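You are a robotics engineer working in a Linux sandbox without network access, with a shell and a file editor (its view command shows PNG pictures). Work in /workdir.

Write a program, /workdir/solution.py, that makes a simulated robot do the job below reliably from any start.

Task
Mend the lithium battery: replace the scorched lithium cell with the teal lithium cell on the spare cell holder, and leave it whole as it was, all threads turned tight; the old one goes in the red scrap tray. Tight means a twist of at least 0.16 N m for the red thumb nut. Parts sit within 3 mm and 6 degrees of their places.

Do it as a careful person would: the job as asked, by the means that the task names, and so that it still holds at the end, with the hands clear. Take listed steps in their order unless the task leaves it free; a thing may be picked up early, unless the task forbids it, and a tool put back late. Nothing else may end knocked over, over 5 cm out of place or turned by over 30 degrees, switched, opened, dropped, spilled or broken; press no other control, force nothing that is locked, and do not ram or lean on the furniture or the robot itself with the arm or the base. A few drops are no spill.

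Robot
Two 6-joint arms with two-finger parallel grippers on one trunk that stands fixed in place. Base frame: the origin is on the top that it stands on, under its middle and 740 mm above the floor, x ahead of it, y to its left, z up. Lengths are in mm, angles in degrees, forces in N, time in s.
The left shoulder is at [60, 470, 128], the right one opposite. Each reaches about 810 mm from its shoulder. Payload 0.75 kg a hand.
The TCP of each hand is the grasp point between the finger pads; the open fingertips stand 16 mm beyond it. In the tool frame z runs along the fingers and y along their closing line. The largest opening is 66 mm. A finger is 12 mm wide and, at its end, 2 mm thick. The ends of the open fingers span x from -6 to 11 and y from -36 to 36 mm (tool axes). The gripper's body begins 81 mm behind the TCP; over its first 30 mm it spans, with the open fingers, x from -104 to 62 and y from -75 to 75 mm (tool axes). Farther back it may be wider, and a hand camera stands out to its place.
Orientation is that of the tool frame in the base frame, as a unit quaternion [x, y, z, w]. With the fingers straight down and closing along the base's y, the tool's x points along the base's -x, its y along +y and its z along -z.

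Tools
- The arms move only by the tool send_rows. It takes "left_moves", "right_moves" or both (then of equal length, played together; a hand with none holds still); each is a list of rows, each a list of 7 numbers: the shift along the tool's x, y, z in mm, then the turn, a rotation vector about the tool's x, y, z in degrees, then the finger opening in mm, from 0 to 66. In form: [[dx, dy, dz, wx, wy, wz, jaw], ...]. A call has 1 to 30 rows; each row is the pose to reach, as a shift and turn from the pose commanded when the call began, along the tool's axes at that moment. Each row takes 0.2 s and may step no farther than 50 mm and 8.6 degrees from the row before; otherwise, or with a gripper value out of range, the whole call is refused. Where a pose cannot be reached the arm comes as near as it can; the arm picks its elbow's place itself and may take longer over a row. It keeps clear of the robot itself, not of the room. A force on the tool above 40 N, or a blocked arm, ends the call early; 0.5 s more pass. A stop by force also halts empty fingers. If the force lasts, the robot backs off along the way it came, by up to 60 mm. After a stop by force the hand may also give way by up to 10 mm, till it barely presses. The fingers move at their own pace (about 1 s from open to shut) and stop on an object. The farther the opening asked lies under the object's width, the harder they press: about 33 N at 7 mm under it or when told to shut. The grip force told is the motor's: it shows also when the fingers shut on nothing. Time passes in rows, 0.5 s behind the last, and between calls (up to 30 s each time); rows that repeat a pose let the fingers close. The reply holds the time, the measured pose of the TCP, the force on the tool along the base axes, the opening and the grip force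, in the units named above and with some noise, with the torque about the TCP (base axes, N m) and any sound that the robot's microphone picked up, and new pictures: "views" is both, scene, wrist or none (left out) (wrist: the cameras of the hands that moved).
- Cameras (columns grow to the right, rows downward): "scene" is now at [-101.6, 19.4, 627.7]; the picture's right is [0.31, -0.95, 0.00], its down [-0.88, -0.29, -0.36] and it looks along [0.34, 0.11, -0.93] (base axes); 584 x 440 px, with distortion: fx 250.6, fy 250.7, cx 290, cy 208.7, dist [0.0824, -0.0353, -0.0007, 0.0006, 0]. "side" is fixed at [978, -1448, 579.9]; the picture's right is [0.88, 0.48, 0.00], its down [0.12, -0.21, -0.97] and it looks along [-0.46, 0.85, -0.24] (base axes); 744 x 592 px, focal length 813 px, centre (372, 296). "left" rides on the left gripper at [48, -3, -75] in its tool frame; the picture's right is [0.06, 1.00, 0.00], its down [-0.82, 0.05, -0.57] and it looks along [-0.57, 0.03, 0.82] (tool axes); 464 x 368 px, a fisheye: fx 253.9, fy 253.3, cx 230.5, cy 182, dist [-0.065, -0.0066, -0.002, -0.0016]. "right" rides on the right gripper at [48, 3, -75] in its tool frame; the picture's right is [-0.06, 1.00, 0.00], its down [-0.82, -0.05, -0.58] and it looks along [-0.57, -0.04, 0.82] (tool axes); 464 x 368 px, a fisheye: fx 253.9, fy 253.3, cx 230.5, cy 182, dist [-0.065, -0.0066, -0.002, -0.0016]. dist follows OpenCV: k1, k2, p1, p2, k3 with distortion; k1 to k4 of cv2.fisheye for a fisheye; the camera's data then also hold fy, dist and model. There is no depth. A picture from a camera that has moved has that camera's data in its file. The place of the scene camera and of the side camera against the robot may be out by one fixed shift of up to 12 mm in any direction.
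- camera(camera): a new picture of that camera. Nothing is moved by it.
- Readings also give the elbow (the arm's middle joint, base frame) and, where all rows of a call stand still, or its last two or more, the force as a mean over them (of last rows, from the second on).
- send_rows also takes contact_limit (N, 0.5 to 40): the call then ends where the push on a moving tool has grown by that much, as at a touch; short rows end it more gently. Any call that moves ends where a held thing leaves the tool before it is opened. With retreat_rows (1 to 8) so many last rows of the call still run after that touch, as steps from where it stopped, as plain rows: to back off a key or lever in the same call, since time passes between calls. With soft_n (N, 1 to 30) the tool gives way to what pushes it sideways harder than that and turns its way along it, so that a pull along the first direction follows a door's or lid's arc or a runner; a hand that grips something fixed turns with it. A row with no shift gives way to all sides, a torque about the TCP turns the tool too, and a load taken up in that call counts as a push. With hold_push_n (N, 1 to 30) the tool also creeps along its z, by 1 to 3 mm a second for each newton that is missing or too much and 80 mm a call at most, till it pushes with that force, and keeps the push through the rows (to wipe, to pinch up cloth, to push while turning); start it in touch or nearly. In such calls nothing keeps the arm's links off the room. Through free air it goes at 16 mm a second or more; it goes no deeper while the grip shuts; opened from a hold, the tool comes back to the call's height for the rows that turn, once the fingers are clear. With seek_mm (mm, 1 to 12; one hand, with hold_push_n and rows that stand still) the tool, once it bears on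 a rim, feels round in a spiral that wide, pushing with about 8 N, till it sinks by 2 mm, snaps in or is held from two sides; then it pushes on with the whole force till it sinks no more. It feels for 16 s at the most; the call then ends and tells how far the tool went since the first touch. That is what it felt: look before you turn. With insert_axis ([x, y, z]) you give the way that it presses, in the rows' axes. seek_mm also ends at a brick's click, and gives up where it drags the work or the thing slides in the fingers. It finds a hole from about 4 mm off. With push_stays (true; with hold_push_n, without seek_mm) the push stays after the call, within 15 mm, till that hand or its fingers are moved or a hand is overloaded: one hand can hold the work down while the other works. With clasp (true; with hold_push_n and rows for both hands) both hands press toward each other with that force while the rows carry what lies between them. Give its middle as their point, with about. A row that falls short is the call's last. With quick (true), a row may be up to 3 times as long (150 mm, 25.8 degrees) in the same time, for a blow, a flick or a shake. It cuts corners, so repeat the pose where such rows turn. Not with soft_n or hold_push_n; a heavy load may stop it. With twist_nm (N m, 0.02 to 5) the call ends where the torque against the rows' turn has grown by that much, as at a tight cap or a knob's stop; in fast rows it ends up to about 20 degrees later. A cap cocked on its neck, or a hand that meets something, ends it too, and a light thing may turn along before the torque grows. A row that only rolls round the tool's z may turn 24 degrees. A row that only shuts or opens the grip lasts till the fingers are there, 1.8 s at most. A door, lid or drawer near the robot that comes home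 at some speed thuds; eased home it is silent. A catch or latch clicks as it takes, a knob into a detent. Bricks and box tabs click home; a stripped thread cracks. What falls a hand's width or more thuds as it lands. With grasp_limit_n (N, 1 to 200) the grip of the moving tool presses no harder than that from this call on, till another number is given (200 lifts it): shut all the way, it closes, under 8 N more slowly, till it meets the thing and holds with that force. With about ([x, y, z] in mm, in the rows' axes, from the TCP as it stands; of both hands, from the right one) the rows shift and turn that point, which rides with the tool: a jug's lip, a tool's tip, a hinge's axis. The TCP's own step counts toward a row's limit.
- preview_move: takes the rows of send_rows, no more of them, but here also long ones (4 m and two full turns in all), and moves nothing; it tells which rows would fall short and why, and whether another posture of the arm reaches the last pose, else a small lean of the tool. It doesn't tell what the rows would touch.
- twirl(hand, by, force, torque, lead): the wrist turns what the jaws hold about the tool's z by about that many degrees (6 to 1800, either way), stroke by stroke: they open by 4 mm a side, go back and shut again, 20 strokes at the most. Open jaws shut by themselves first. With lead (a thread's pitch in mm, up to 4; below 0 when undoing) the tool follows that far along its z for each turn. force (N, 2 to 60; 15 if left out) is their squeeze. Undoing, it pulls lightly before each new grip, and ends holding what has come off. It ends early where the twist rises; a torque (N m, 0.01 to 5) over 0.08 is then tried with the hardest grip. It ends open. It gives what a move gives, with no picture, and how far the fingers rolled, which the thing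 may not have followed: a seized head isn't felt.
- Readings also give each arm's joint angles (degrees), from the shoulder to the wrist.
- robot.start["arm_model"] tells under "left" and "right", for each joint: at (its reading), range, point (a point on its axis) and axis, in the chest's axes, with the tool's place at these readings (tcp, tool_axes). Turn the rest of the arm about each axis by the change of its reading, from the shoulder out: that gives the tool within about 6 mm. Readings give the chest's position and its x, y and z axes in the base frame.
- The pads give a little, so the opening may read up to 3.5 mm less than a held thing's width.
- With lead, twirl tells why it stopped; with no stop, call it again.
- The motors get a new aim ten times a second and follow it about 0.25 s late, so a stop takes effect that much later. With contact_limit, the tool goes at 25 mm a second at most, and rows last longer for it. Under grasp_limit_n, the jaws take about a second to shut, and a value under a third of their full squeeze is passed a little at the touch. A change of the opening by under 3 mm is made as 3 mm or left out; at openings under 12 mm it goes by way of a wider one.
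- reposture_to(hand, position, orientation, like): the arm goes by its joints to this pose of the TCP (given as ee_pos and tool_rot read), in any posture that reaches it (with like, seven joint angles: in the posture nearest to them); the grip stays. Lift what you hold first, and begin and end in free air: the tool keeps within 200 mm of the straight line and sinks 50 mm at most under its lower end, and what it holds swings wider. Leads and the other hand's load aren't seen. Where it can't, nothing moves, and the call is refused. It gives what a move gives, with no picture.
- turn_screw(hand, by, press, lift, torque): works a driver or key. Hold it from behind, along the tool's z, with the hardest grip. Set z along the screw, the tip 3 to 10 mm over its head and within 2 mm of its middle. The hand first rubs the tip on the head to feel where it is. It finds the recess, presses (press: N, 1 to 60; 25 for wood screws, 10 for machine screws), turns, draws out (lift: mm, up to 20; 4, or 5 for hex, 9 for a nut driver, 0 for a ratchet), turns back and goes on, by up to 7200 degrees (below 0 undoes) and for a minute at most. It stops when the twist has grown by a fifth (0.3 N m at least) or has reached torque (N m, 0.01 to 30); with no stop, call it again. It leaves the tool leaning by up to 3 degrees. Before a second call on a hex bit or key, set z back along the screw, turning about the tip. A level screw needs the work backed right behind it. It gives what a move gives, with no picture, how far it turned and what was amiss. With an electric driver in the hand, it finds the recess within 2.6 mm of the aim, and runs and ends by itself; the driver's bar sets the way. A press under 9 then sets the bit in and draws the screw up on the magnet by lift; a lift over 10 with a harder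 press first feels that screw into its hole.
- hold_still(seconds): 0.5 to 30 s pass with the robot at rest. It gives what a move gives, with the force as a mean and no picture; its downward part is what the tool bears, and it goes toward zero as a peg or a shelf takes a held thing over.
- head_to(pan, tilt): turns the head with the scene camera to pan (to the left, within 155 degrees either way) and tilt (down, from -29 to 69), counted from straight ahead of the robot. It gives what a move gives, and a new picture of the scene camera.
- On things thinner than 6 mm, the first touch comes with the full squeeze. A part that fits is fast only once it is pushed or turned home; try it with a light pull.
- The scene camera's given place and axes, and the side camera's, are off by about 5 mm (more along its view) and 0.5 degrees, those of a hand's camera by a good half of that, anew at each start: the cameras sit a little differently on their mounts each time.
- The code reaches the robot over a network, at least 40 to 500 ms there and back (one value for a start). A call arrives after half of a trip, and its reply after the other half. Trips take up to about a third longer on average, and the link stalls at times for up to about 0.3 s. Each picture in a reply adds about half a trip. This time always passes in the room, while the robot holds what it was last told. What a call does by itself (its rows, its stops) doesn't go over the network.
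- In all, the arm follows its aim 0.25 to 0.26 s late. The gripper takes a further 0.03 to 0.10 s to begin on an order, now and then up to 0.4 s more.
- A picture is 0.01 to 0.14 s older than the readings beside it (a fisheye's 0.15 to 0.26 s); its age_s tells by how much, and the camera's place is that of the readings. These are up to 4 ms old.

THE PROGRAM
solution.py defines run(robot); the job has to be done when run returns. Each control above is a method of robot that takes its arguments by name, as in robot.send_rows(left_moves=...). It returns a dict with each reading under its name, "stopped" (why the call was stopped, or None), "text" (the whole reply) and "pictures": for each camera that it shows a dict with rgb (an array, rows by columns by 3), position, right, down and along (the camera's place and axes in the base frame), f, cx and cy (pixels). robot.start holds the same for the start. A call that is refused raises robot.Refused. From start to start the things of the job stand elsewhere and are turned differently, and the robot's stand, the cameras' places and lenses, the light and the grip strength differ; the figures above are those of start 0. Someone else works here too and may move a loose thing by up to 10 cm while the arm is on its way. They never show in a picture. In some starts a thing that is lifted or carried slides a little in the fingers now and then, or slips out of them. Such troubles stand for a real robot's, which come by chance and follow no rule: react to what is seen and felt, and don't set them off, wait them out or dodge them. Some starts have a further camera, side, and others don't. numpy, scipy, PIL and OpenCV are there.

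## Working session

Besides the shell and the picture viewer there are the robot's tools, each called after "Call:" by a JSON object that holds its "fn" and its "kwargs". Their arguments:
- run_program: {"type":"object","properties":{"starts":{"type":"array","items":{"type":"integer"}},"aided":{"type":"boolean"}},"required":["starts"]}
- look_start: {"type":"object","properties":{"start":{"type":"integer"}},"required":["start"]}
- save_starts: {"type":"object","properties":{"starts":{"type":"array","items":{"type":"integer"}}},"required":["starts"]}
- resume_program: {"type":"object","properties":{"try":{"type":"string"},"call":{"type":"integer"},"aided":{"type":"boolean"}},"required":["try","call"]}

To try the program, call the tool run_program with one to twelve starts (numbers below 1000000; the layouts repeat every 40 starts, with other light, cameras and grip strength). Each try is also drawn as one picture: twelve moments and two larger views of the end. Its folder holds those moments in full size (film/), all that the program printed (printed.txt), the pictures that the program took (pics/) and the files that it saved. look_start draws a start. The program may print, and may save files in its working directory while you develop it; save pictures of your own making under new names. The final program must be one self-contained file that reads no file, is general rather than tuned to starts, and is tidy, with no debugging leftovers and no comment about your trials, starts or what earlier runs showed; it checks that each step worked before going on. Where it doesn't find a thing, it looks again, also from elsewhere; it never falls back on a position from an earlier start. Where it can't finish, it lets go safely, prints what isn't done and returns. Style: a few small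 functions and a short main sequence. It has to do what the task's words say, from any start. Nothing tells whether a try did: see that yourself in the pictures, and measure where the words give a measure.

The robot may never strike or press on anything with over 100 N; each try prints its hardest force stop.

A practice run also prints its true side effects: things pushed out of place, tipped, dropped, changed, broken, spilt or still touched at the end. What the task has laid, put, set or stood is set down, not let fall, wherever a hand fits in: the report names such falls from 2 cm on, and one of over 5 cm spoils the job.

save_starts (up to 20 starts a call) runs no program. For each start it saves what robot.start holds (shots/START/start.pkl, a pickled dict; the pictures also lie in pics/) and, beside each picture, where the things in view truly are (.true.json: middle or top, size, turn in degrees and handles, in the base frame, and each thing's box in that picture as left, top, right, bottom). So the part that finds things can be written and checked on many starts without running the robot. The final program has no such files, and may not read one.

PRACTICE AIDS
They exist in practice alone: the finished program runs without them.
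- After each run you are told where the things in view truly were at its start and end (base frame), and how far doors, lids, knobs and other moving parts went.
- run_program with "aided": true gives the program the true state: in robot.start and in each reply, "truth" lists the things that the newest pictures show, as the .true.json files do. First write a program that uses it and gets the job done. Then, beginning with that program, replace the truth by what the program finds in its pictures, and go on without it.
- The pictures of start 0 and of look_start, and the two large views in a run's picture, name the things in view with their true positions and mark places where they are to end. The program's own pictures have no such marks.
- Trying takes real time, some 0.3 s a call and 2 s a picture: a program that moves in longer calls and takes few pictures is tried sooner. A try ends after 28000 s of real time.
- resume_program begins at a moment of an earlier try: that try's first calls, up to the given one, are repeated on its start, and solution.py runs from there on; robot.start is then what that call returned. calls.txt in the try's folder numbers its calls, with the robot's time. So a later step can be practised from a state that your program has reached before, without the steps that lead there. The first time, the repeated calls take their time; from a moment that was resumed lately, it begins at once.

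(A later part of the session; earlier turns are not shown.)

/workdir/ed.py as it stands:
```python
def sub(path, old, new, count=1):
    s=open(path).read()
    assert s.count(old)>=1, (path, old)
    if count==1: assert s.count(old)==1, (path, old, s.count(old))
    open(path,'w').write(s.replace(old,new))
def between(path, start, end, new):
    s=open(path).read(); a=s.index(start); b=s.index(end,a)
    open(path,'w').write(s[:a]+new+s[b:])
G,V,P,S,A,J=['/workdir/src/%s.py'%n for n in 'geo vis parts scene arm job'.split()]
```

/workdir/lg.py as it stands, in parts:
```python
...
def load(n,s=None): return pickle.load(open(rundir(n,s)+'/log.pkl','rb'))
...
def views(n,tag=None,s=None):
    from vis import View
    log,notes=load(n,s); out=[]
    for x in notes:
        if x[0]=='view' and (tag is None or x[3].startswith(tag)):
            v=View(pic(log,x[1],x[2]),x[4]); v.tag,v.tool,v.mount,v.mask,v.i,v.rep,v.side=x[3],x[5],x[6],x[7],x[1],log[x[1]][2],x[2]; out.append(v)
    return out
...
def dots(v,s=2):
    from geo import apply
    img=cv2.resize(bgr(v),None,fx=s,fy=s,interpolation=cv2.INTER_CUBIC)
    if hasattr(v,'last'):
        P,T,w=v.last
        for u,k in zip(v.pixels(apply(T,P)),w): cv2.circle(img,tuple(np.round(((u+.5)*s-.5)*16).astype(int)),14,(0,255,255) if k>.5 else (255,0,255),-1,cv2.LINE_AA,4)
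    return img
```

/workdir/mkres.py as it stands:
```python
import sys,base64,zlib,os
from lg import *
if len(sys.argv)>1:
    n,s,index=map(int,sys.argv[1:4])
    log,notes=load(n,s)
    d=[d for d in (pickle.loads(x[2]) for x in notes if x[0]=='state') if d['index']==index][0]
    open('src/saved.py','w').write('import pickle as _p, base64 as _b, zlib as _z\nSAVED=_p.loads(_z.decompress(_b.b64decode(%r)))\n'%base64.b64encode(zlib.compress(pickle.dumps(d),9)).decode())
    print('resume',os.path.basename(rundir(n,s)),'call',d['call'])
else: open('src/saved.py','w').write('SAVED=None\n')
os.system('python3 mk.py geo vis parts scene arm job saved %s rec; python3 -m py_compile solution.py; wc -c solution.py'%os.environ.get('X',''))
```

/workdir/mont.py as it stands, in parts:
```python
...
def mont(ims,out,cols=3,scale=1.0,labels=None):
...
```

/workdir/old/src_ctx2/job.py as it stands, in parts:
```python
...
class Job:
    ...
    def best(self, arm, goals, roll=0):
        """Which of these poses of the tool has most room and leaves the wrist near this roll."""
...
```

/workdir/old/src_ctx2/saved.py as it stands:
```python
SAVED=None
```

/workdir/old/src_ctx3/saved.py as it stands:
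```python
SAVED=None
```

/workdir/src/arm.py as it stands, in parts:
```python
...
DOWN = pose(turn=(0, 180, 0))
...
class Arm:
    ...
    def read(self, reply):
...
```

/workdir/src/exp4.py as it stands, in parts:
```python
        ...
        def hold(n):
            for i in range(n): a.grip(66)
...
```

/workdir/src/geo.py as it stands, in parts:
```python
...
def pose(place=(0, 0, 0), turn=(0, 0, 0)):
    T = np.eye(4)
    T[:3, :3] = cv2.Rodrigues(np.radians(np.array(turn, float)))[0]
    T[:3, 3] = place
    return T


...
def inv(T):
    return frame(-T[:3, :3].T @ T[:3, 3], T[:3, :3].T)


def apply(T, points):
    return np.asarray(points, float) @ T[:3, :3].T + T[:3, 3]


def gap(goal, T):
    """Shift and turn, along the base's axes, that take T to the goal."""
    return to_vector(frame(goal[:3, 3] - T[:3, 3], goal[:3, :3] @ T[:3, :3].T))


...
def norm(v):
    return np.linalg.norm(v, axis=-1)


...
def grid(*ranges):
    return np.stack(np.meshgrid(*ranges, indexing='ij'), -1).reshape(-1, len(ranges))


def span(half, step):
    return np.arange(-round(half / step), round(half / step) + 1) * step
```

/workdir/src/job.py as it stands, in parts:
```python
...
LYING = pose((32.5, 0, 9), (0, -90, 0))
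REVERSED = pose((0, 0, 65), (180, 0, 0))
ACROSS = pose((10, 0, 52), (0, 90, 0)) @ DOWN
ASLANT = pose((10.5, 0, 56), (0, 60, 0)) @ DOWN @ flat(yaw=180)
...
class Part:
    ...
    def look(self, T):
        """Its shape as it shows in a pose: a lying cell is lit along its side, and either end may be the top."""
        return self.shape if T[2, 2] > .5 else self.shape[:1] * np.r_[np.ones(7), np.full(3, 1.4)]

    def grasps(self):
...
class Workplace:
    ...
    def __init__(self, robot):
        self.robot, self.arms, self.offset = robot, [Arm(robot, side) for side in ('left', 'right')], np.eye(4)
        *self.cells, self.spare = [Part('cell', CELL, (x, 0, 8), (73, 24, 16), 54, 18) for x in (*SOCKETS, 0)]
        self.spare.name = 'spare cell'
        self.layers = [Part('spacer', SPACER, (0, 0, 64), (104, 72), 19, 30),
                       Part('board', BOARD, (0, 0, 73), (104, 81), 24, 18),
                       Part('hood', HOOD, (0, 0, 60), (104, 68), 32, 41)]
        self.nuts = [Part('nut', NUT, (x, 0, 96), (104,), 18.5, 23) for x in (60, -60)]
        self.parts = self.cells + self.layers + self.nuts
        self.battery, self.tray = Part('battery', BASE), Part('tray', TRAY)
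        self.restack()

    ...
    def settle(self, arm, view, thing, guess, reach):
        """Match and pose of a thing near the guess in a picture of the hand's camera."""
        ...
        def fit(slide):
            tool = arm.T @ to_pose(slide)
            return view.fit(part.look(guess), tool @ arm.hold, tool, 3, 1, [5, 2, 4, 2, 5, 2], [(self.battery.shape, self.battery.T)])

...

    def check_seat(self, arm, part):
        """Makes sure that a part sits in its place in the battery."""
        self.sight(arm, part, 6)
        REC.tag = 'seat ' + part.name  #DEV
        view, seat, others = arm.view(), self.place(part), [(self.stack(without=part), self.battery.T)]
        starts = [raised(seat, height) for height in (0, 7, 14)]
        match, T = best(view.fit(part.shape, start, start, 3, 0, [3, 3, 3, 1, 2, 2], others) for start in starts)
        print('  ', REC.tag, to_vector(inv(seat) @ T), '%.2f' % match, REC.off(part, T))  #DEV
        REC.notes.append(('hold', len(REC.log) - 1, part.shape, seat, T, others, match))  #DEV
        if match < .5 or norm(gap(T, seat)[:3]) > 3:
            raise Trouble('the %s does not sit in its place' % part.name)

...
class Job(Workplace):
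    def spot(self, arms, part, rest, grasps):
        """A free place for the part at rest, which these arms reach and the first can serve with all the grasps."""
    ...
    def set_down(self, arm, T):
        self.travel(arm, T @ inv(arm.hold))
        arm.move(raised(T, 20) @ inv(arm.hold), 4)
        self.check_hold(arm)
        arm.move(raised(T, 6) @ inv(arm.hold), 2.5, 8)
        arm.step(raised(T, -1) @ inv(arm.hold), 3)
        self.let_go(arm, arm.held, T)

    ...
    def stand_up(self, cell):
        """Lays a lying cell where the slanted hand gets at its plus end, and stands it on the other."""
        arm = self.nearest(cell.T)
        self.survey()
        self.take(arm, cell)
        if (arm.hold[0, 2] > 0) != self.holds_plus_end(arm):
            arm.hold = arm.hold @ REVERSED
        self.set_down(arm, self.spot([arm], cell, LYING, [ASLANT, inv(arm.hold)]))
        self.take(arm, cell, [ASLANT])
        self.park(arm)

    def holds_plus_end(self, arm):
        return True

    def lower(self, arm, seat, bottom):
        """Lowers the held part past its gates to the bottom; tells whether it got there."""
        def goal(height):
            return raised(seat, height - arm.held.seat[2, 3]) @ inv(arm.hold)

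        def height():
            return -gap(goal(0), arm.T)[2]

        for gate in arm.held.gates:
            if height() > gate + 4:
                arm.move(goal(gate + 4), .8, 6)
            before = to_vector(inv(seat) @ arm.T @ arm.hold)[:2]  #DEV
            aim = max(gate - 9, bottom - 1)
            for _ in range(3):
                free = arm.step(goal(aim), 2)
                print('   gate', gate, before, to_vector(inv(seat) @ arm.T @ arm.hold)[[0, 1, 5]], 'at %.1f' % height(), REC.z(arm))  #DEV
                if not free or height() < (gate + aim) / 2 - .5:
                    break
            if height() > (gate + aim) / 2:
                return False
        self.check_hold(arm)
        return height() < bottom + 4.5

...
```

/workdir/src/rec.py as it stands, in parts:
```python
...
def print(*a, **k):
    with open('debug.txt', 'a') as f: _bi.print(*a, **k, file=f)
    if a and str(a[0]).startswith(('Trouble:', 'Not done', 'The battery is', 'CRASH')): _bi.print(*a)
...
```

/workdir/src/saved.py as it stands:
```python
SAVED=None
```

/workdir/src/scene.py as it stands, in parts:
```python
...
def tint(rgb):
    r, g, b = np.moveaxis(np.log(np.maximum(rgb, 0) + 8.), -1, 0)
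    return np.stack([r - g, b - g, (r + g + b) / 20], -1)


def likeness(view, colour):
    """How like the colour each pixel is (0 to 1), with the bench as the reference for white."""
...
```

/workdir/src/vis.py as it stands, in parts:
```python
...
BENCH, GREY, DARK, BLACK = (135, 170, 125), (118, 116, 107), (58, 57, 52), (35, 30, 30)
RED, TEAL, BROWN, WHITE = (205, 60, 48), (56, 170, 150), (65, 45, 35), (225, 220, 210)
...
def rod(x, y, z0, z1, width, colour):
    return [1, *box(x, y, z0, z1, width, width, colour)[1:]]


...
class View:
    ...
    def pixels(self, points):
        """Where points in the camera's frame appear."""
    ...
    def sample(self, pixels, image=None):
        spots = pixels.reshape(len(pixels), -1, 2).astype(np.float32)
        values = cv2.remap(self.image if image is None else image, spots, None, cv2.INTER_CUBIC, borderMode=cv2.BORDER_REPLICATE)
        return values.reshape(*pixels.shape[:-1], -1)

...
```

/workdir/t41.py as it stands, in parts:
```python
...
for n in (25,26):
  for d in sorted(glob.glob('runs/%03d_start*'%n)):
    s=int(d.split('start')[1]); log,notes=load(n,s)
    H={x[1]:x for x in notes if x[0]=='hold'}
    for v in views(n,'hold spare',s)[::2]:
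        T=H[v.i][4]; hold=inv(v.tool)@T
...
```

View /workdir/v/m.png

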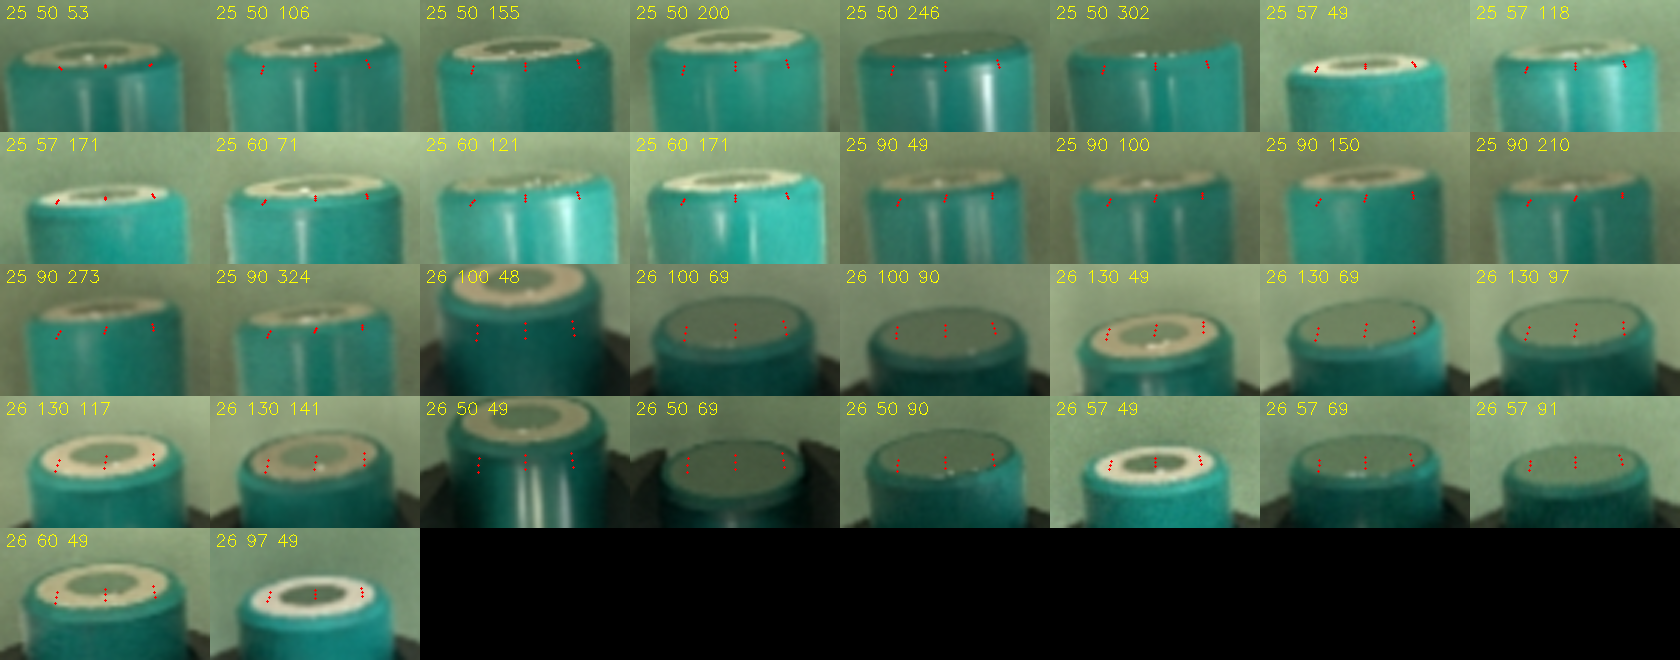

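```bash
cd /workdir && cat > t42.py <<'E'
from lg import *
from job import *
import glob
def shp(k,disc,w=15.5):
    return np.array([rod(0,0,0,65,18.4,np.array(TEAL)*k),rod(0,0,65,65.1,w,disc),rod(0,0,-.1,0,w,disc)])
variants={'old':shp(1.4,BENCH)[:1],'1.0 white':shp(1,WHITE,14.9),'1.2 white':shp(1.2,WHITE,14.9),'1.4 white':shp(1.4,WHITE,14.9),'1.0 bench':shp(1,BENCH),'1.2 bench':shp(1.2,BENCH),'1.4 bench':shp(1.4,BENCH)}
data=[]
for n in (25,26):
  for d in sorted(glob.glob('runs/%03d_start*'%n)):
    s=int(d.split('start')[1]); log,notes=load(n,s)
    N={x[1]:x for x in notes if x[0] in('hold','fit')}
    for v in views(n,None,s):
        if v.i in N and 'spare' in v.tag and not v.tag.startswith('confirm'):
            x=N[v.i]
            if x[3][2,2]<.3 and x[3][2,2]>-.3 and (n==26 or v.i<130): data.append((n,s,v,x))
print(len(data))
for name,S in variants.items():
    R={}
    for n,s,v,x in data:
        if x[0]=='hold': m,T=v.fit(S,x[3],v.tool,3,1,[5,2,4,2,5,2],x[5])
        else: m,T=best(v.settle(S,x[3],x[5]*k,x[6]*k,x[7],.01) for k in (.25,1))
        R.setdefault(v.tag,[]).append((m,norm(gap(T,x[3])[:3])))
    print(name,*['%s %.2f/%.2f d%.1f |'%(k.replace('spare cell',''),np.mean(r,0)[0],np.min(r,0)[0],np.mean(r,0)[1]) for k,r in R.items()])
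E
time python3 t42.py
```

```text
141
old sight  25 0.62/0.45 d4.1 | sight  5 0.48/0.00 d2.1 | hold  0.68/0.41 d1.9 | sight  12 0.47/0.41 d2.8 | sight  8 0.33/0.28 d3.5 |
1.0 white sight  25 0.49/0.29 d4.9 | sight  5 0.42/0.00 d2.1 | hold  0.69/0.51 d2.6 | sight  12 0.51/0.43 d3.2 | sight  8 0.31/0.24 d3.4 |
1.2 white sight  25 0.52/0.41 d4.2 | sight  5 0.44/0.00 d2.5 | hold  0.66/0.49 d2.6 | sight  12 0.53/0.47 d3.4 | sight  8 0.34/0.29 d3.1 |
1.4 white sight  25 0.55/0.39 d4.4 | sight  5 0.50/0.00 d3.0 | hold  0.64/0.49 d2.6 | sight  12 0.58/0.53 d3.3 | sight  8 0.36/0.29 d2.8 |
1.0 bench sight  25 0.52/0.14 d6.3 | sight  5 0.46/0.00 d3.6 | hold  0.73/0.49 d2.5 | sight  12 0.55/0.50 d3.1 | sight  8 0.42/0.36 d2.3 |
1.2 bench sight  25 0.59/0.28 d3.9 | sight  5 0.48/0.00 d3.4 | hold  0.67/0.39 d2.2 | sight  12 0.55/0.50 d3.3 | sight  8 0.42/0.37 d2.2 |
1.4 bench sight  25 0.71/0.40 d2.7 | sight  5 0.52/0.00 d3.6 | hold  0.63/0.35 d2.3 | sight  12 0.60/0.52 d3.3 | sight  8 0.43/0.37 d2.1 |
real	1m23.674s
user	1m23.281s
sys	0m1.163s
```

```bash
cd /workdir && cat > t43.py <<'E'
exec(open('t42.py').read().split('for name,S')[0])
S=variants['1.4 bench']; ims=[];lab=[]
D=[d for d in data if d[2].tag.startswith('sight') and not d[2].tag.endswith('25')]
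for n,s,v,x in D[::2]:
    m,T=best(v.settle(S,x[3],x[5]*k,x[6]*k,x[7],.01) for k in (.25,1))
    v.settle(S,T,0,0,x[7],.01)
    c=v.pixels(apply(inv(v.T)@T,[[0,0,32]]))[0]
    im=dots(v,2); ims.append(cv2.getRectSubPix(im,(200,330),tuple(map(float,c*2)))); lab.append('%d %d %d %.2f'%(n,s,v.i,m))
mont(ims,'v/m.png',9,1,lab)
E
python3 t43.py
```

```text
141
```

View /workdir/v/m.png

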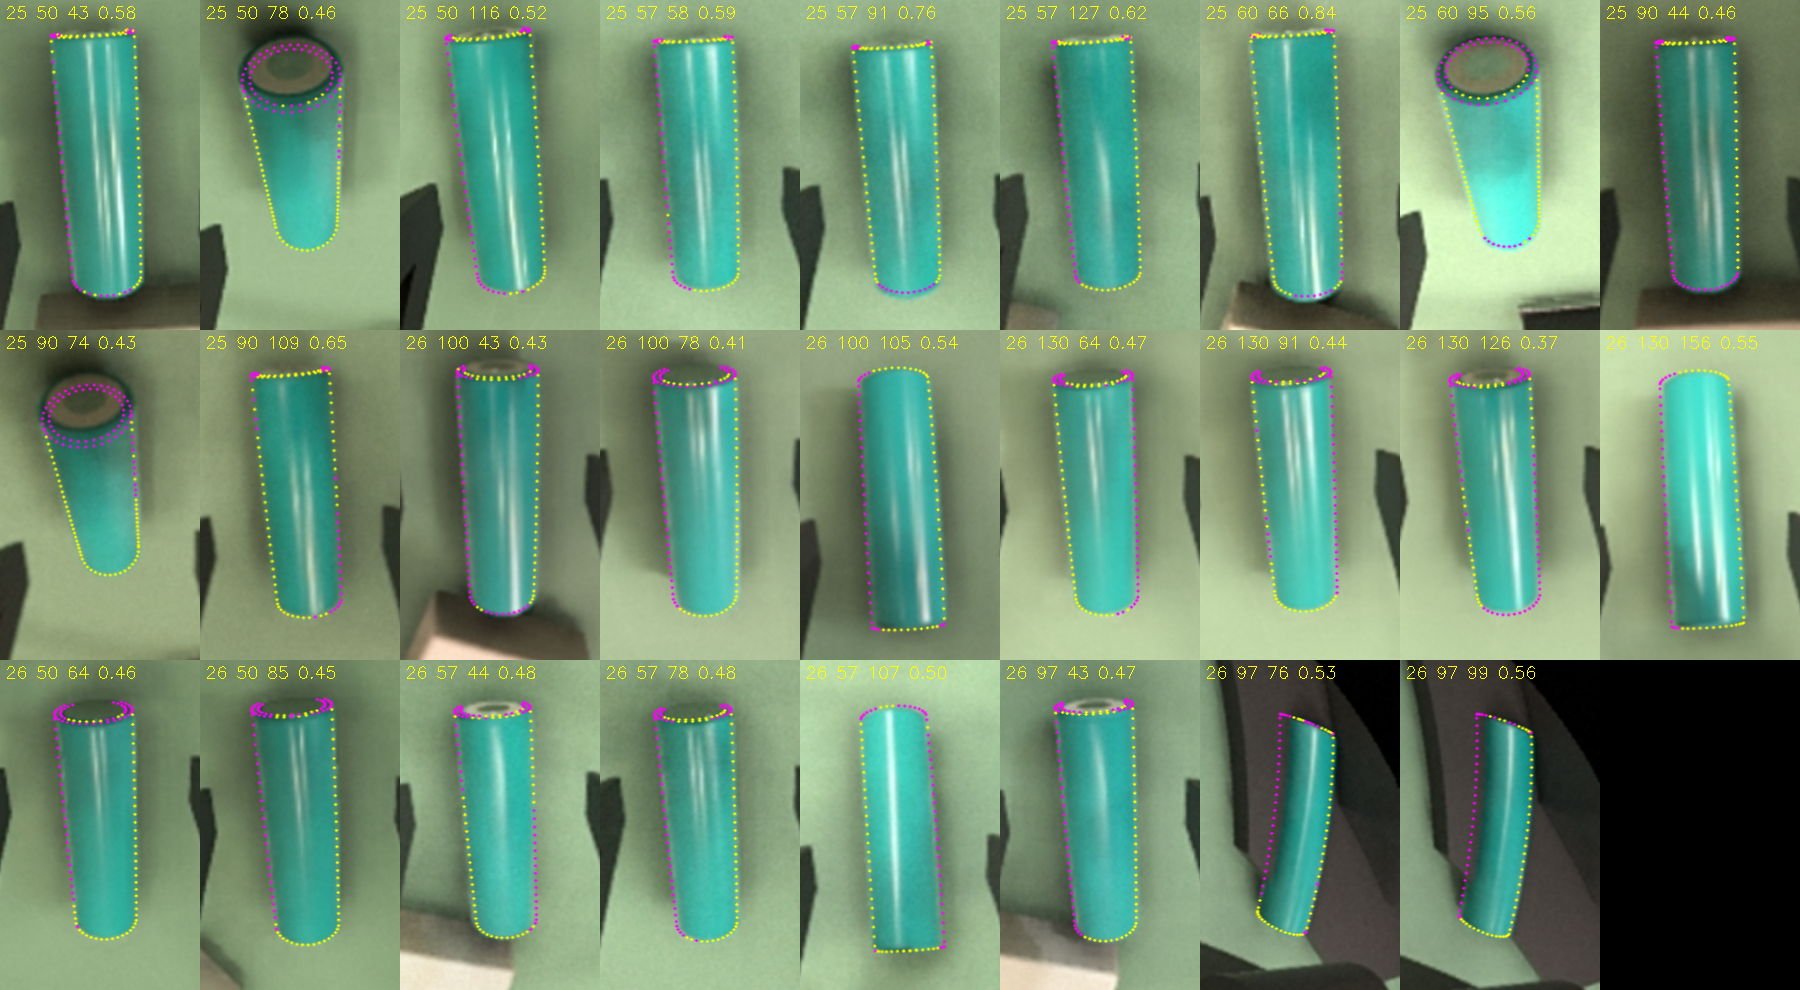

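```bash
cd /workdir && python3 - <<'E'
s=open('t42.py').read()
a=s.index('def shp'); b=s.index('data=[]')
s=s[:a]+'''def shp(k,W,disc=BENCH,w=15.5):
    return np.array([rod(0,0,0,65,W,np.array(TEAL)*k),rod(0,0,65,65.1,w,disc),rod(0,0,-.1,0,w,disc)])
variants={'1.4 bench':shp(1.4,17.6),'1.2 17.6':shp(1.2,17.6),'1.3 17.3':shp(1.3,17.3),'1.3 17.9':shp(1.3,17.9),'1.0 17.6':shp(1.,17.6)}
'''+s[b:]
s=s.replace("if x[3][2,2]<.3 and","if v.tag!='ends aslant' and not (s==97 and v.i>50) and x[3][2,2]<.3 and")
s=s.replace("R.setdefault","\n        if m<.3: print('low',n,s,v.i,v.tag,m)\n        R.setdefault")
open('t42.py','w').write(s)
E
time python3 t42.py
```

```text
133
low 25 90 125 sight spare cell 5 0.0
1.4 bench sight  25 0.86/0.74 d2.8 | sight  5 0.72/0.00 d3.5 | hold  0.67/0.50 d3.0 | sight  12 0.87/0.79 d3.2 | sight  8 0.77/0.72 d2.0 |
low 25 90 125 sight spare cell 5 0.0
1.2 17.6 sight  25 0.77/0.36 d3.0 | sight  5 0.69/0.00 d3.3 | hold  0.71/0.53 d3.0 | sight  12 0.85/0.75 d3.2 | sight  8 0.72/0.64 d2.1 |
low 25 90 125 sight spare cell 5 0.0
1.3 17.3 sight  25 0.85/0.69 d2.8 | sight  5 0.72/0.00 d3.4 | hold  0.68/0.49 d3.3 | sight  12 0.87/0.80 d3.2 | sight  8 0.80/0.74 d2.0 |
low 25 90 125 sight spare cell 5 0.0
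1.3 17.9 sight  25 0.81/0.60 d2.8 | sight  5 0.63/0.00 d3.4 | hold  0.67/0.37 d2.4 | sight  12 0.79/0.71 d3.2 | sight  8 0.60/0.51 d2.1 |
low 25 90 125 sight spare cell 5 0.0
low 26 50 43 sight spare cell 5 0.266376327283238
1.0 17.6 sight  25 0.67/0.34 d5.5 | sight  5 0.62/0.00 d3.5 | hold  0.76/0.57 d2.8 | sight  12 0.78/0.62 d3.2 | sight  8 0.62/0.58 d2.1 |
real	0m52.106s
user	0m51.557s
sys	0m0.716s
```

```bash
cd /workdir && cat > t44.py <<'E'
from lg import *
from job import *
import glob
S=np.array([rod(0,0,0,65,17.5,np.array(TEAL)*1.35),rod(0,0,65,65.1,15.5,BENCH),rod(0,0,-.1,0,15.5,BENCH)])
ims=[];lab=[]
for n in (25,26):
  for d in sorted(glob.glob('runs/%03d_start*'%n)):
    s=int(d.split('start')[1]); log,notes=load(n,s)
    H={x[1]:x for x in notes if x[0]=='hold'}
    for v in views(n,'hold spare',s):
        T=H[v.i][3]; hold=inv(v.tool)@T
        if abs(hold[2,2])>.3: continue
        m,T=v.fit(S,T,v.tool,3,1,[5,2,4,2,5,2],H[v.i][5])
        if hold[0,2]<0: T=T@REVERSED
        c=v.pixels(apply(inv(v.T)@T,[[0,0,65]]))[0]
        crop=cv2.getRectSubPix(v.rgb[:,:,::-1].copy(),(60,40),tuple(map(float,c)))
        px=v.pixels(apply(inv(v.T)@T,grid([0],[-5.7,5.7],span(2,.25)+65)))
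        red=tint(v.sample(px))[:,0].reshape(2,-1).max(1).min()-np.median(tint(v.image[v.mask>0])[:,0])
        like=v.sample(px,likeness(v,WHITE))[:,0].reshape(2,-1).max(1).min()
        px2=v.pixels(apply(inv(v.T)@T,grid([0],[-13,13],span(2,.25)+65)))
        red2=tint(v.sample(px))[:,0].reshape(2,-1).max(1).min()-tint(v.sample(px2))[:,0].reshape(2,-1).mean(1).min()
        crop=cv2.resize(crop,None,fx=3,fy=3,interpolation=cv2.INTER_CUBIC)
        for p in px[[8,25]]: cv2.circle(crop,tuple(np.round((p-c+[30,20])*3).astype(int)),1,(0,0,255),-1)
        ims.append(crop); lab.append('%.2f %.2f %.2f'%(red,red2,like))
mont(ims,'v/m.png',10,1,lab)
E
python3 t44.py
```

```text
(no output)
```

View /workdir/v/m.png

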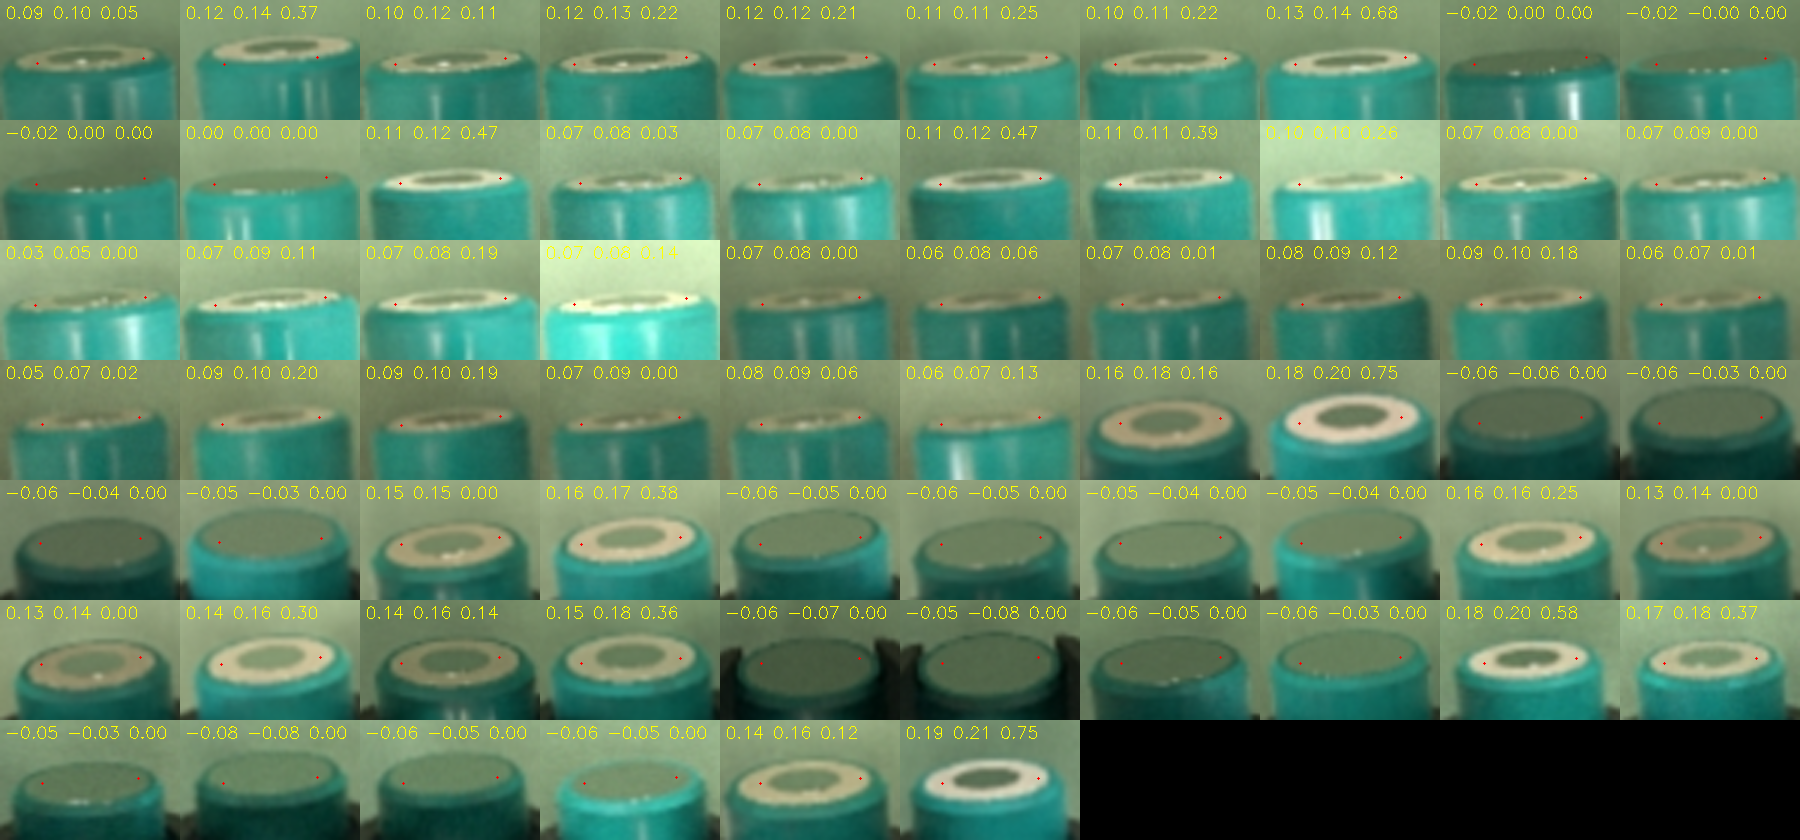

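```bash
cd /workdir && python3 - <<'E'
from ed import *
sub(J,"ACROSS = pose((10, 0, 52), (0, 90, 0)) @ DOWN","ACROSS = pose((9, 0, 38), (0, 90, 0)) @ DOWN")
sub(J,"""        \"\"\"Its shape as it shows in a pose: a lying cell is lit along its side, and either end may be the top.\"\"\"
        return self.shape if T[2, 2] > .5 else self.shape[:1] * np.r_[np.ones(7), np.full(3, 1.4)]
""","""        \"\"\"Its shape as it shows in a pose: a lying cell is lit along its side, and its ends mirror the bench.\"\"\"
        if T[2, 2] > .5:
            return self.shape
        return np.array([rod(0, 0, 0, 65, 17.5, 1.35 * self.shape[0, 7:])] + [rod(0, 0, z, z + .1, 15.5, BENCH) for z in (-.1, 65)])
""")
between(J,"        if (arm.hold[0, 2] > 0) != self.holds_plus_end(arm):","        self.set_down(arm, self.spot([arm], cell, LYING",'''        self.find_plus_end(arm)
''')
between(J,"    def holds_plus_end(self, arm):","    def lower(self","")
sub(J,"    def check_seat(self, arm, part):",'''    def find_plus_end(self, arm):
        """Tells by its pale ring whether the near end of a cell held across is the plus end, and notes which is."""
        REC.tag = 'ends'  #DEV
        view, near = arm.view(), arm.hold if arm.hold[0, 2] > 0 else arm.hold @ REVERSED
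        ring = view.sample(view.pixels(apply(inv(arm.mount) @ near, grid([0], [-5.7, 5.7], 65 + span(2, .25)))))
        redness = tint(ring)[:, 0].reshape(2, -1).max(1).min() - np.median(tint(view.image[view.mask > 0])[:, 0])
        print('   redness %.2f' % redness)  #DEV
        arm.hold = near if redness > .03 else near @ REVERSED

    def check_seat(self, arm, part):''')
E
python3 mkres.py
```

```text
66573 solution.py
```

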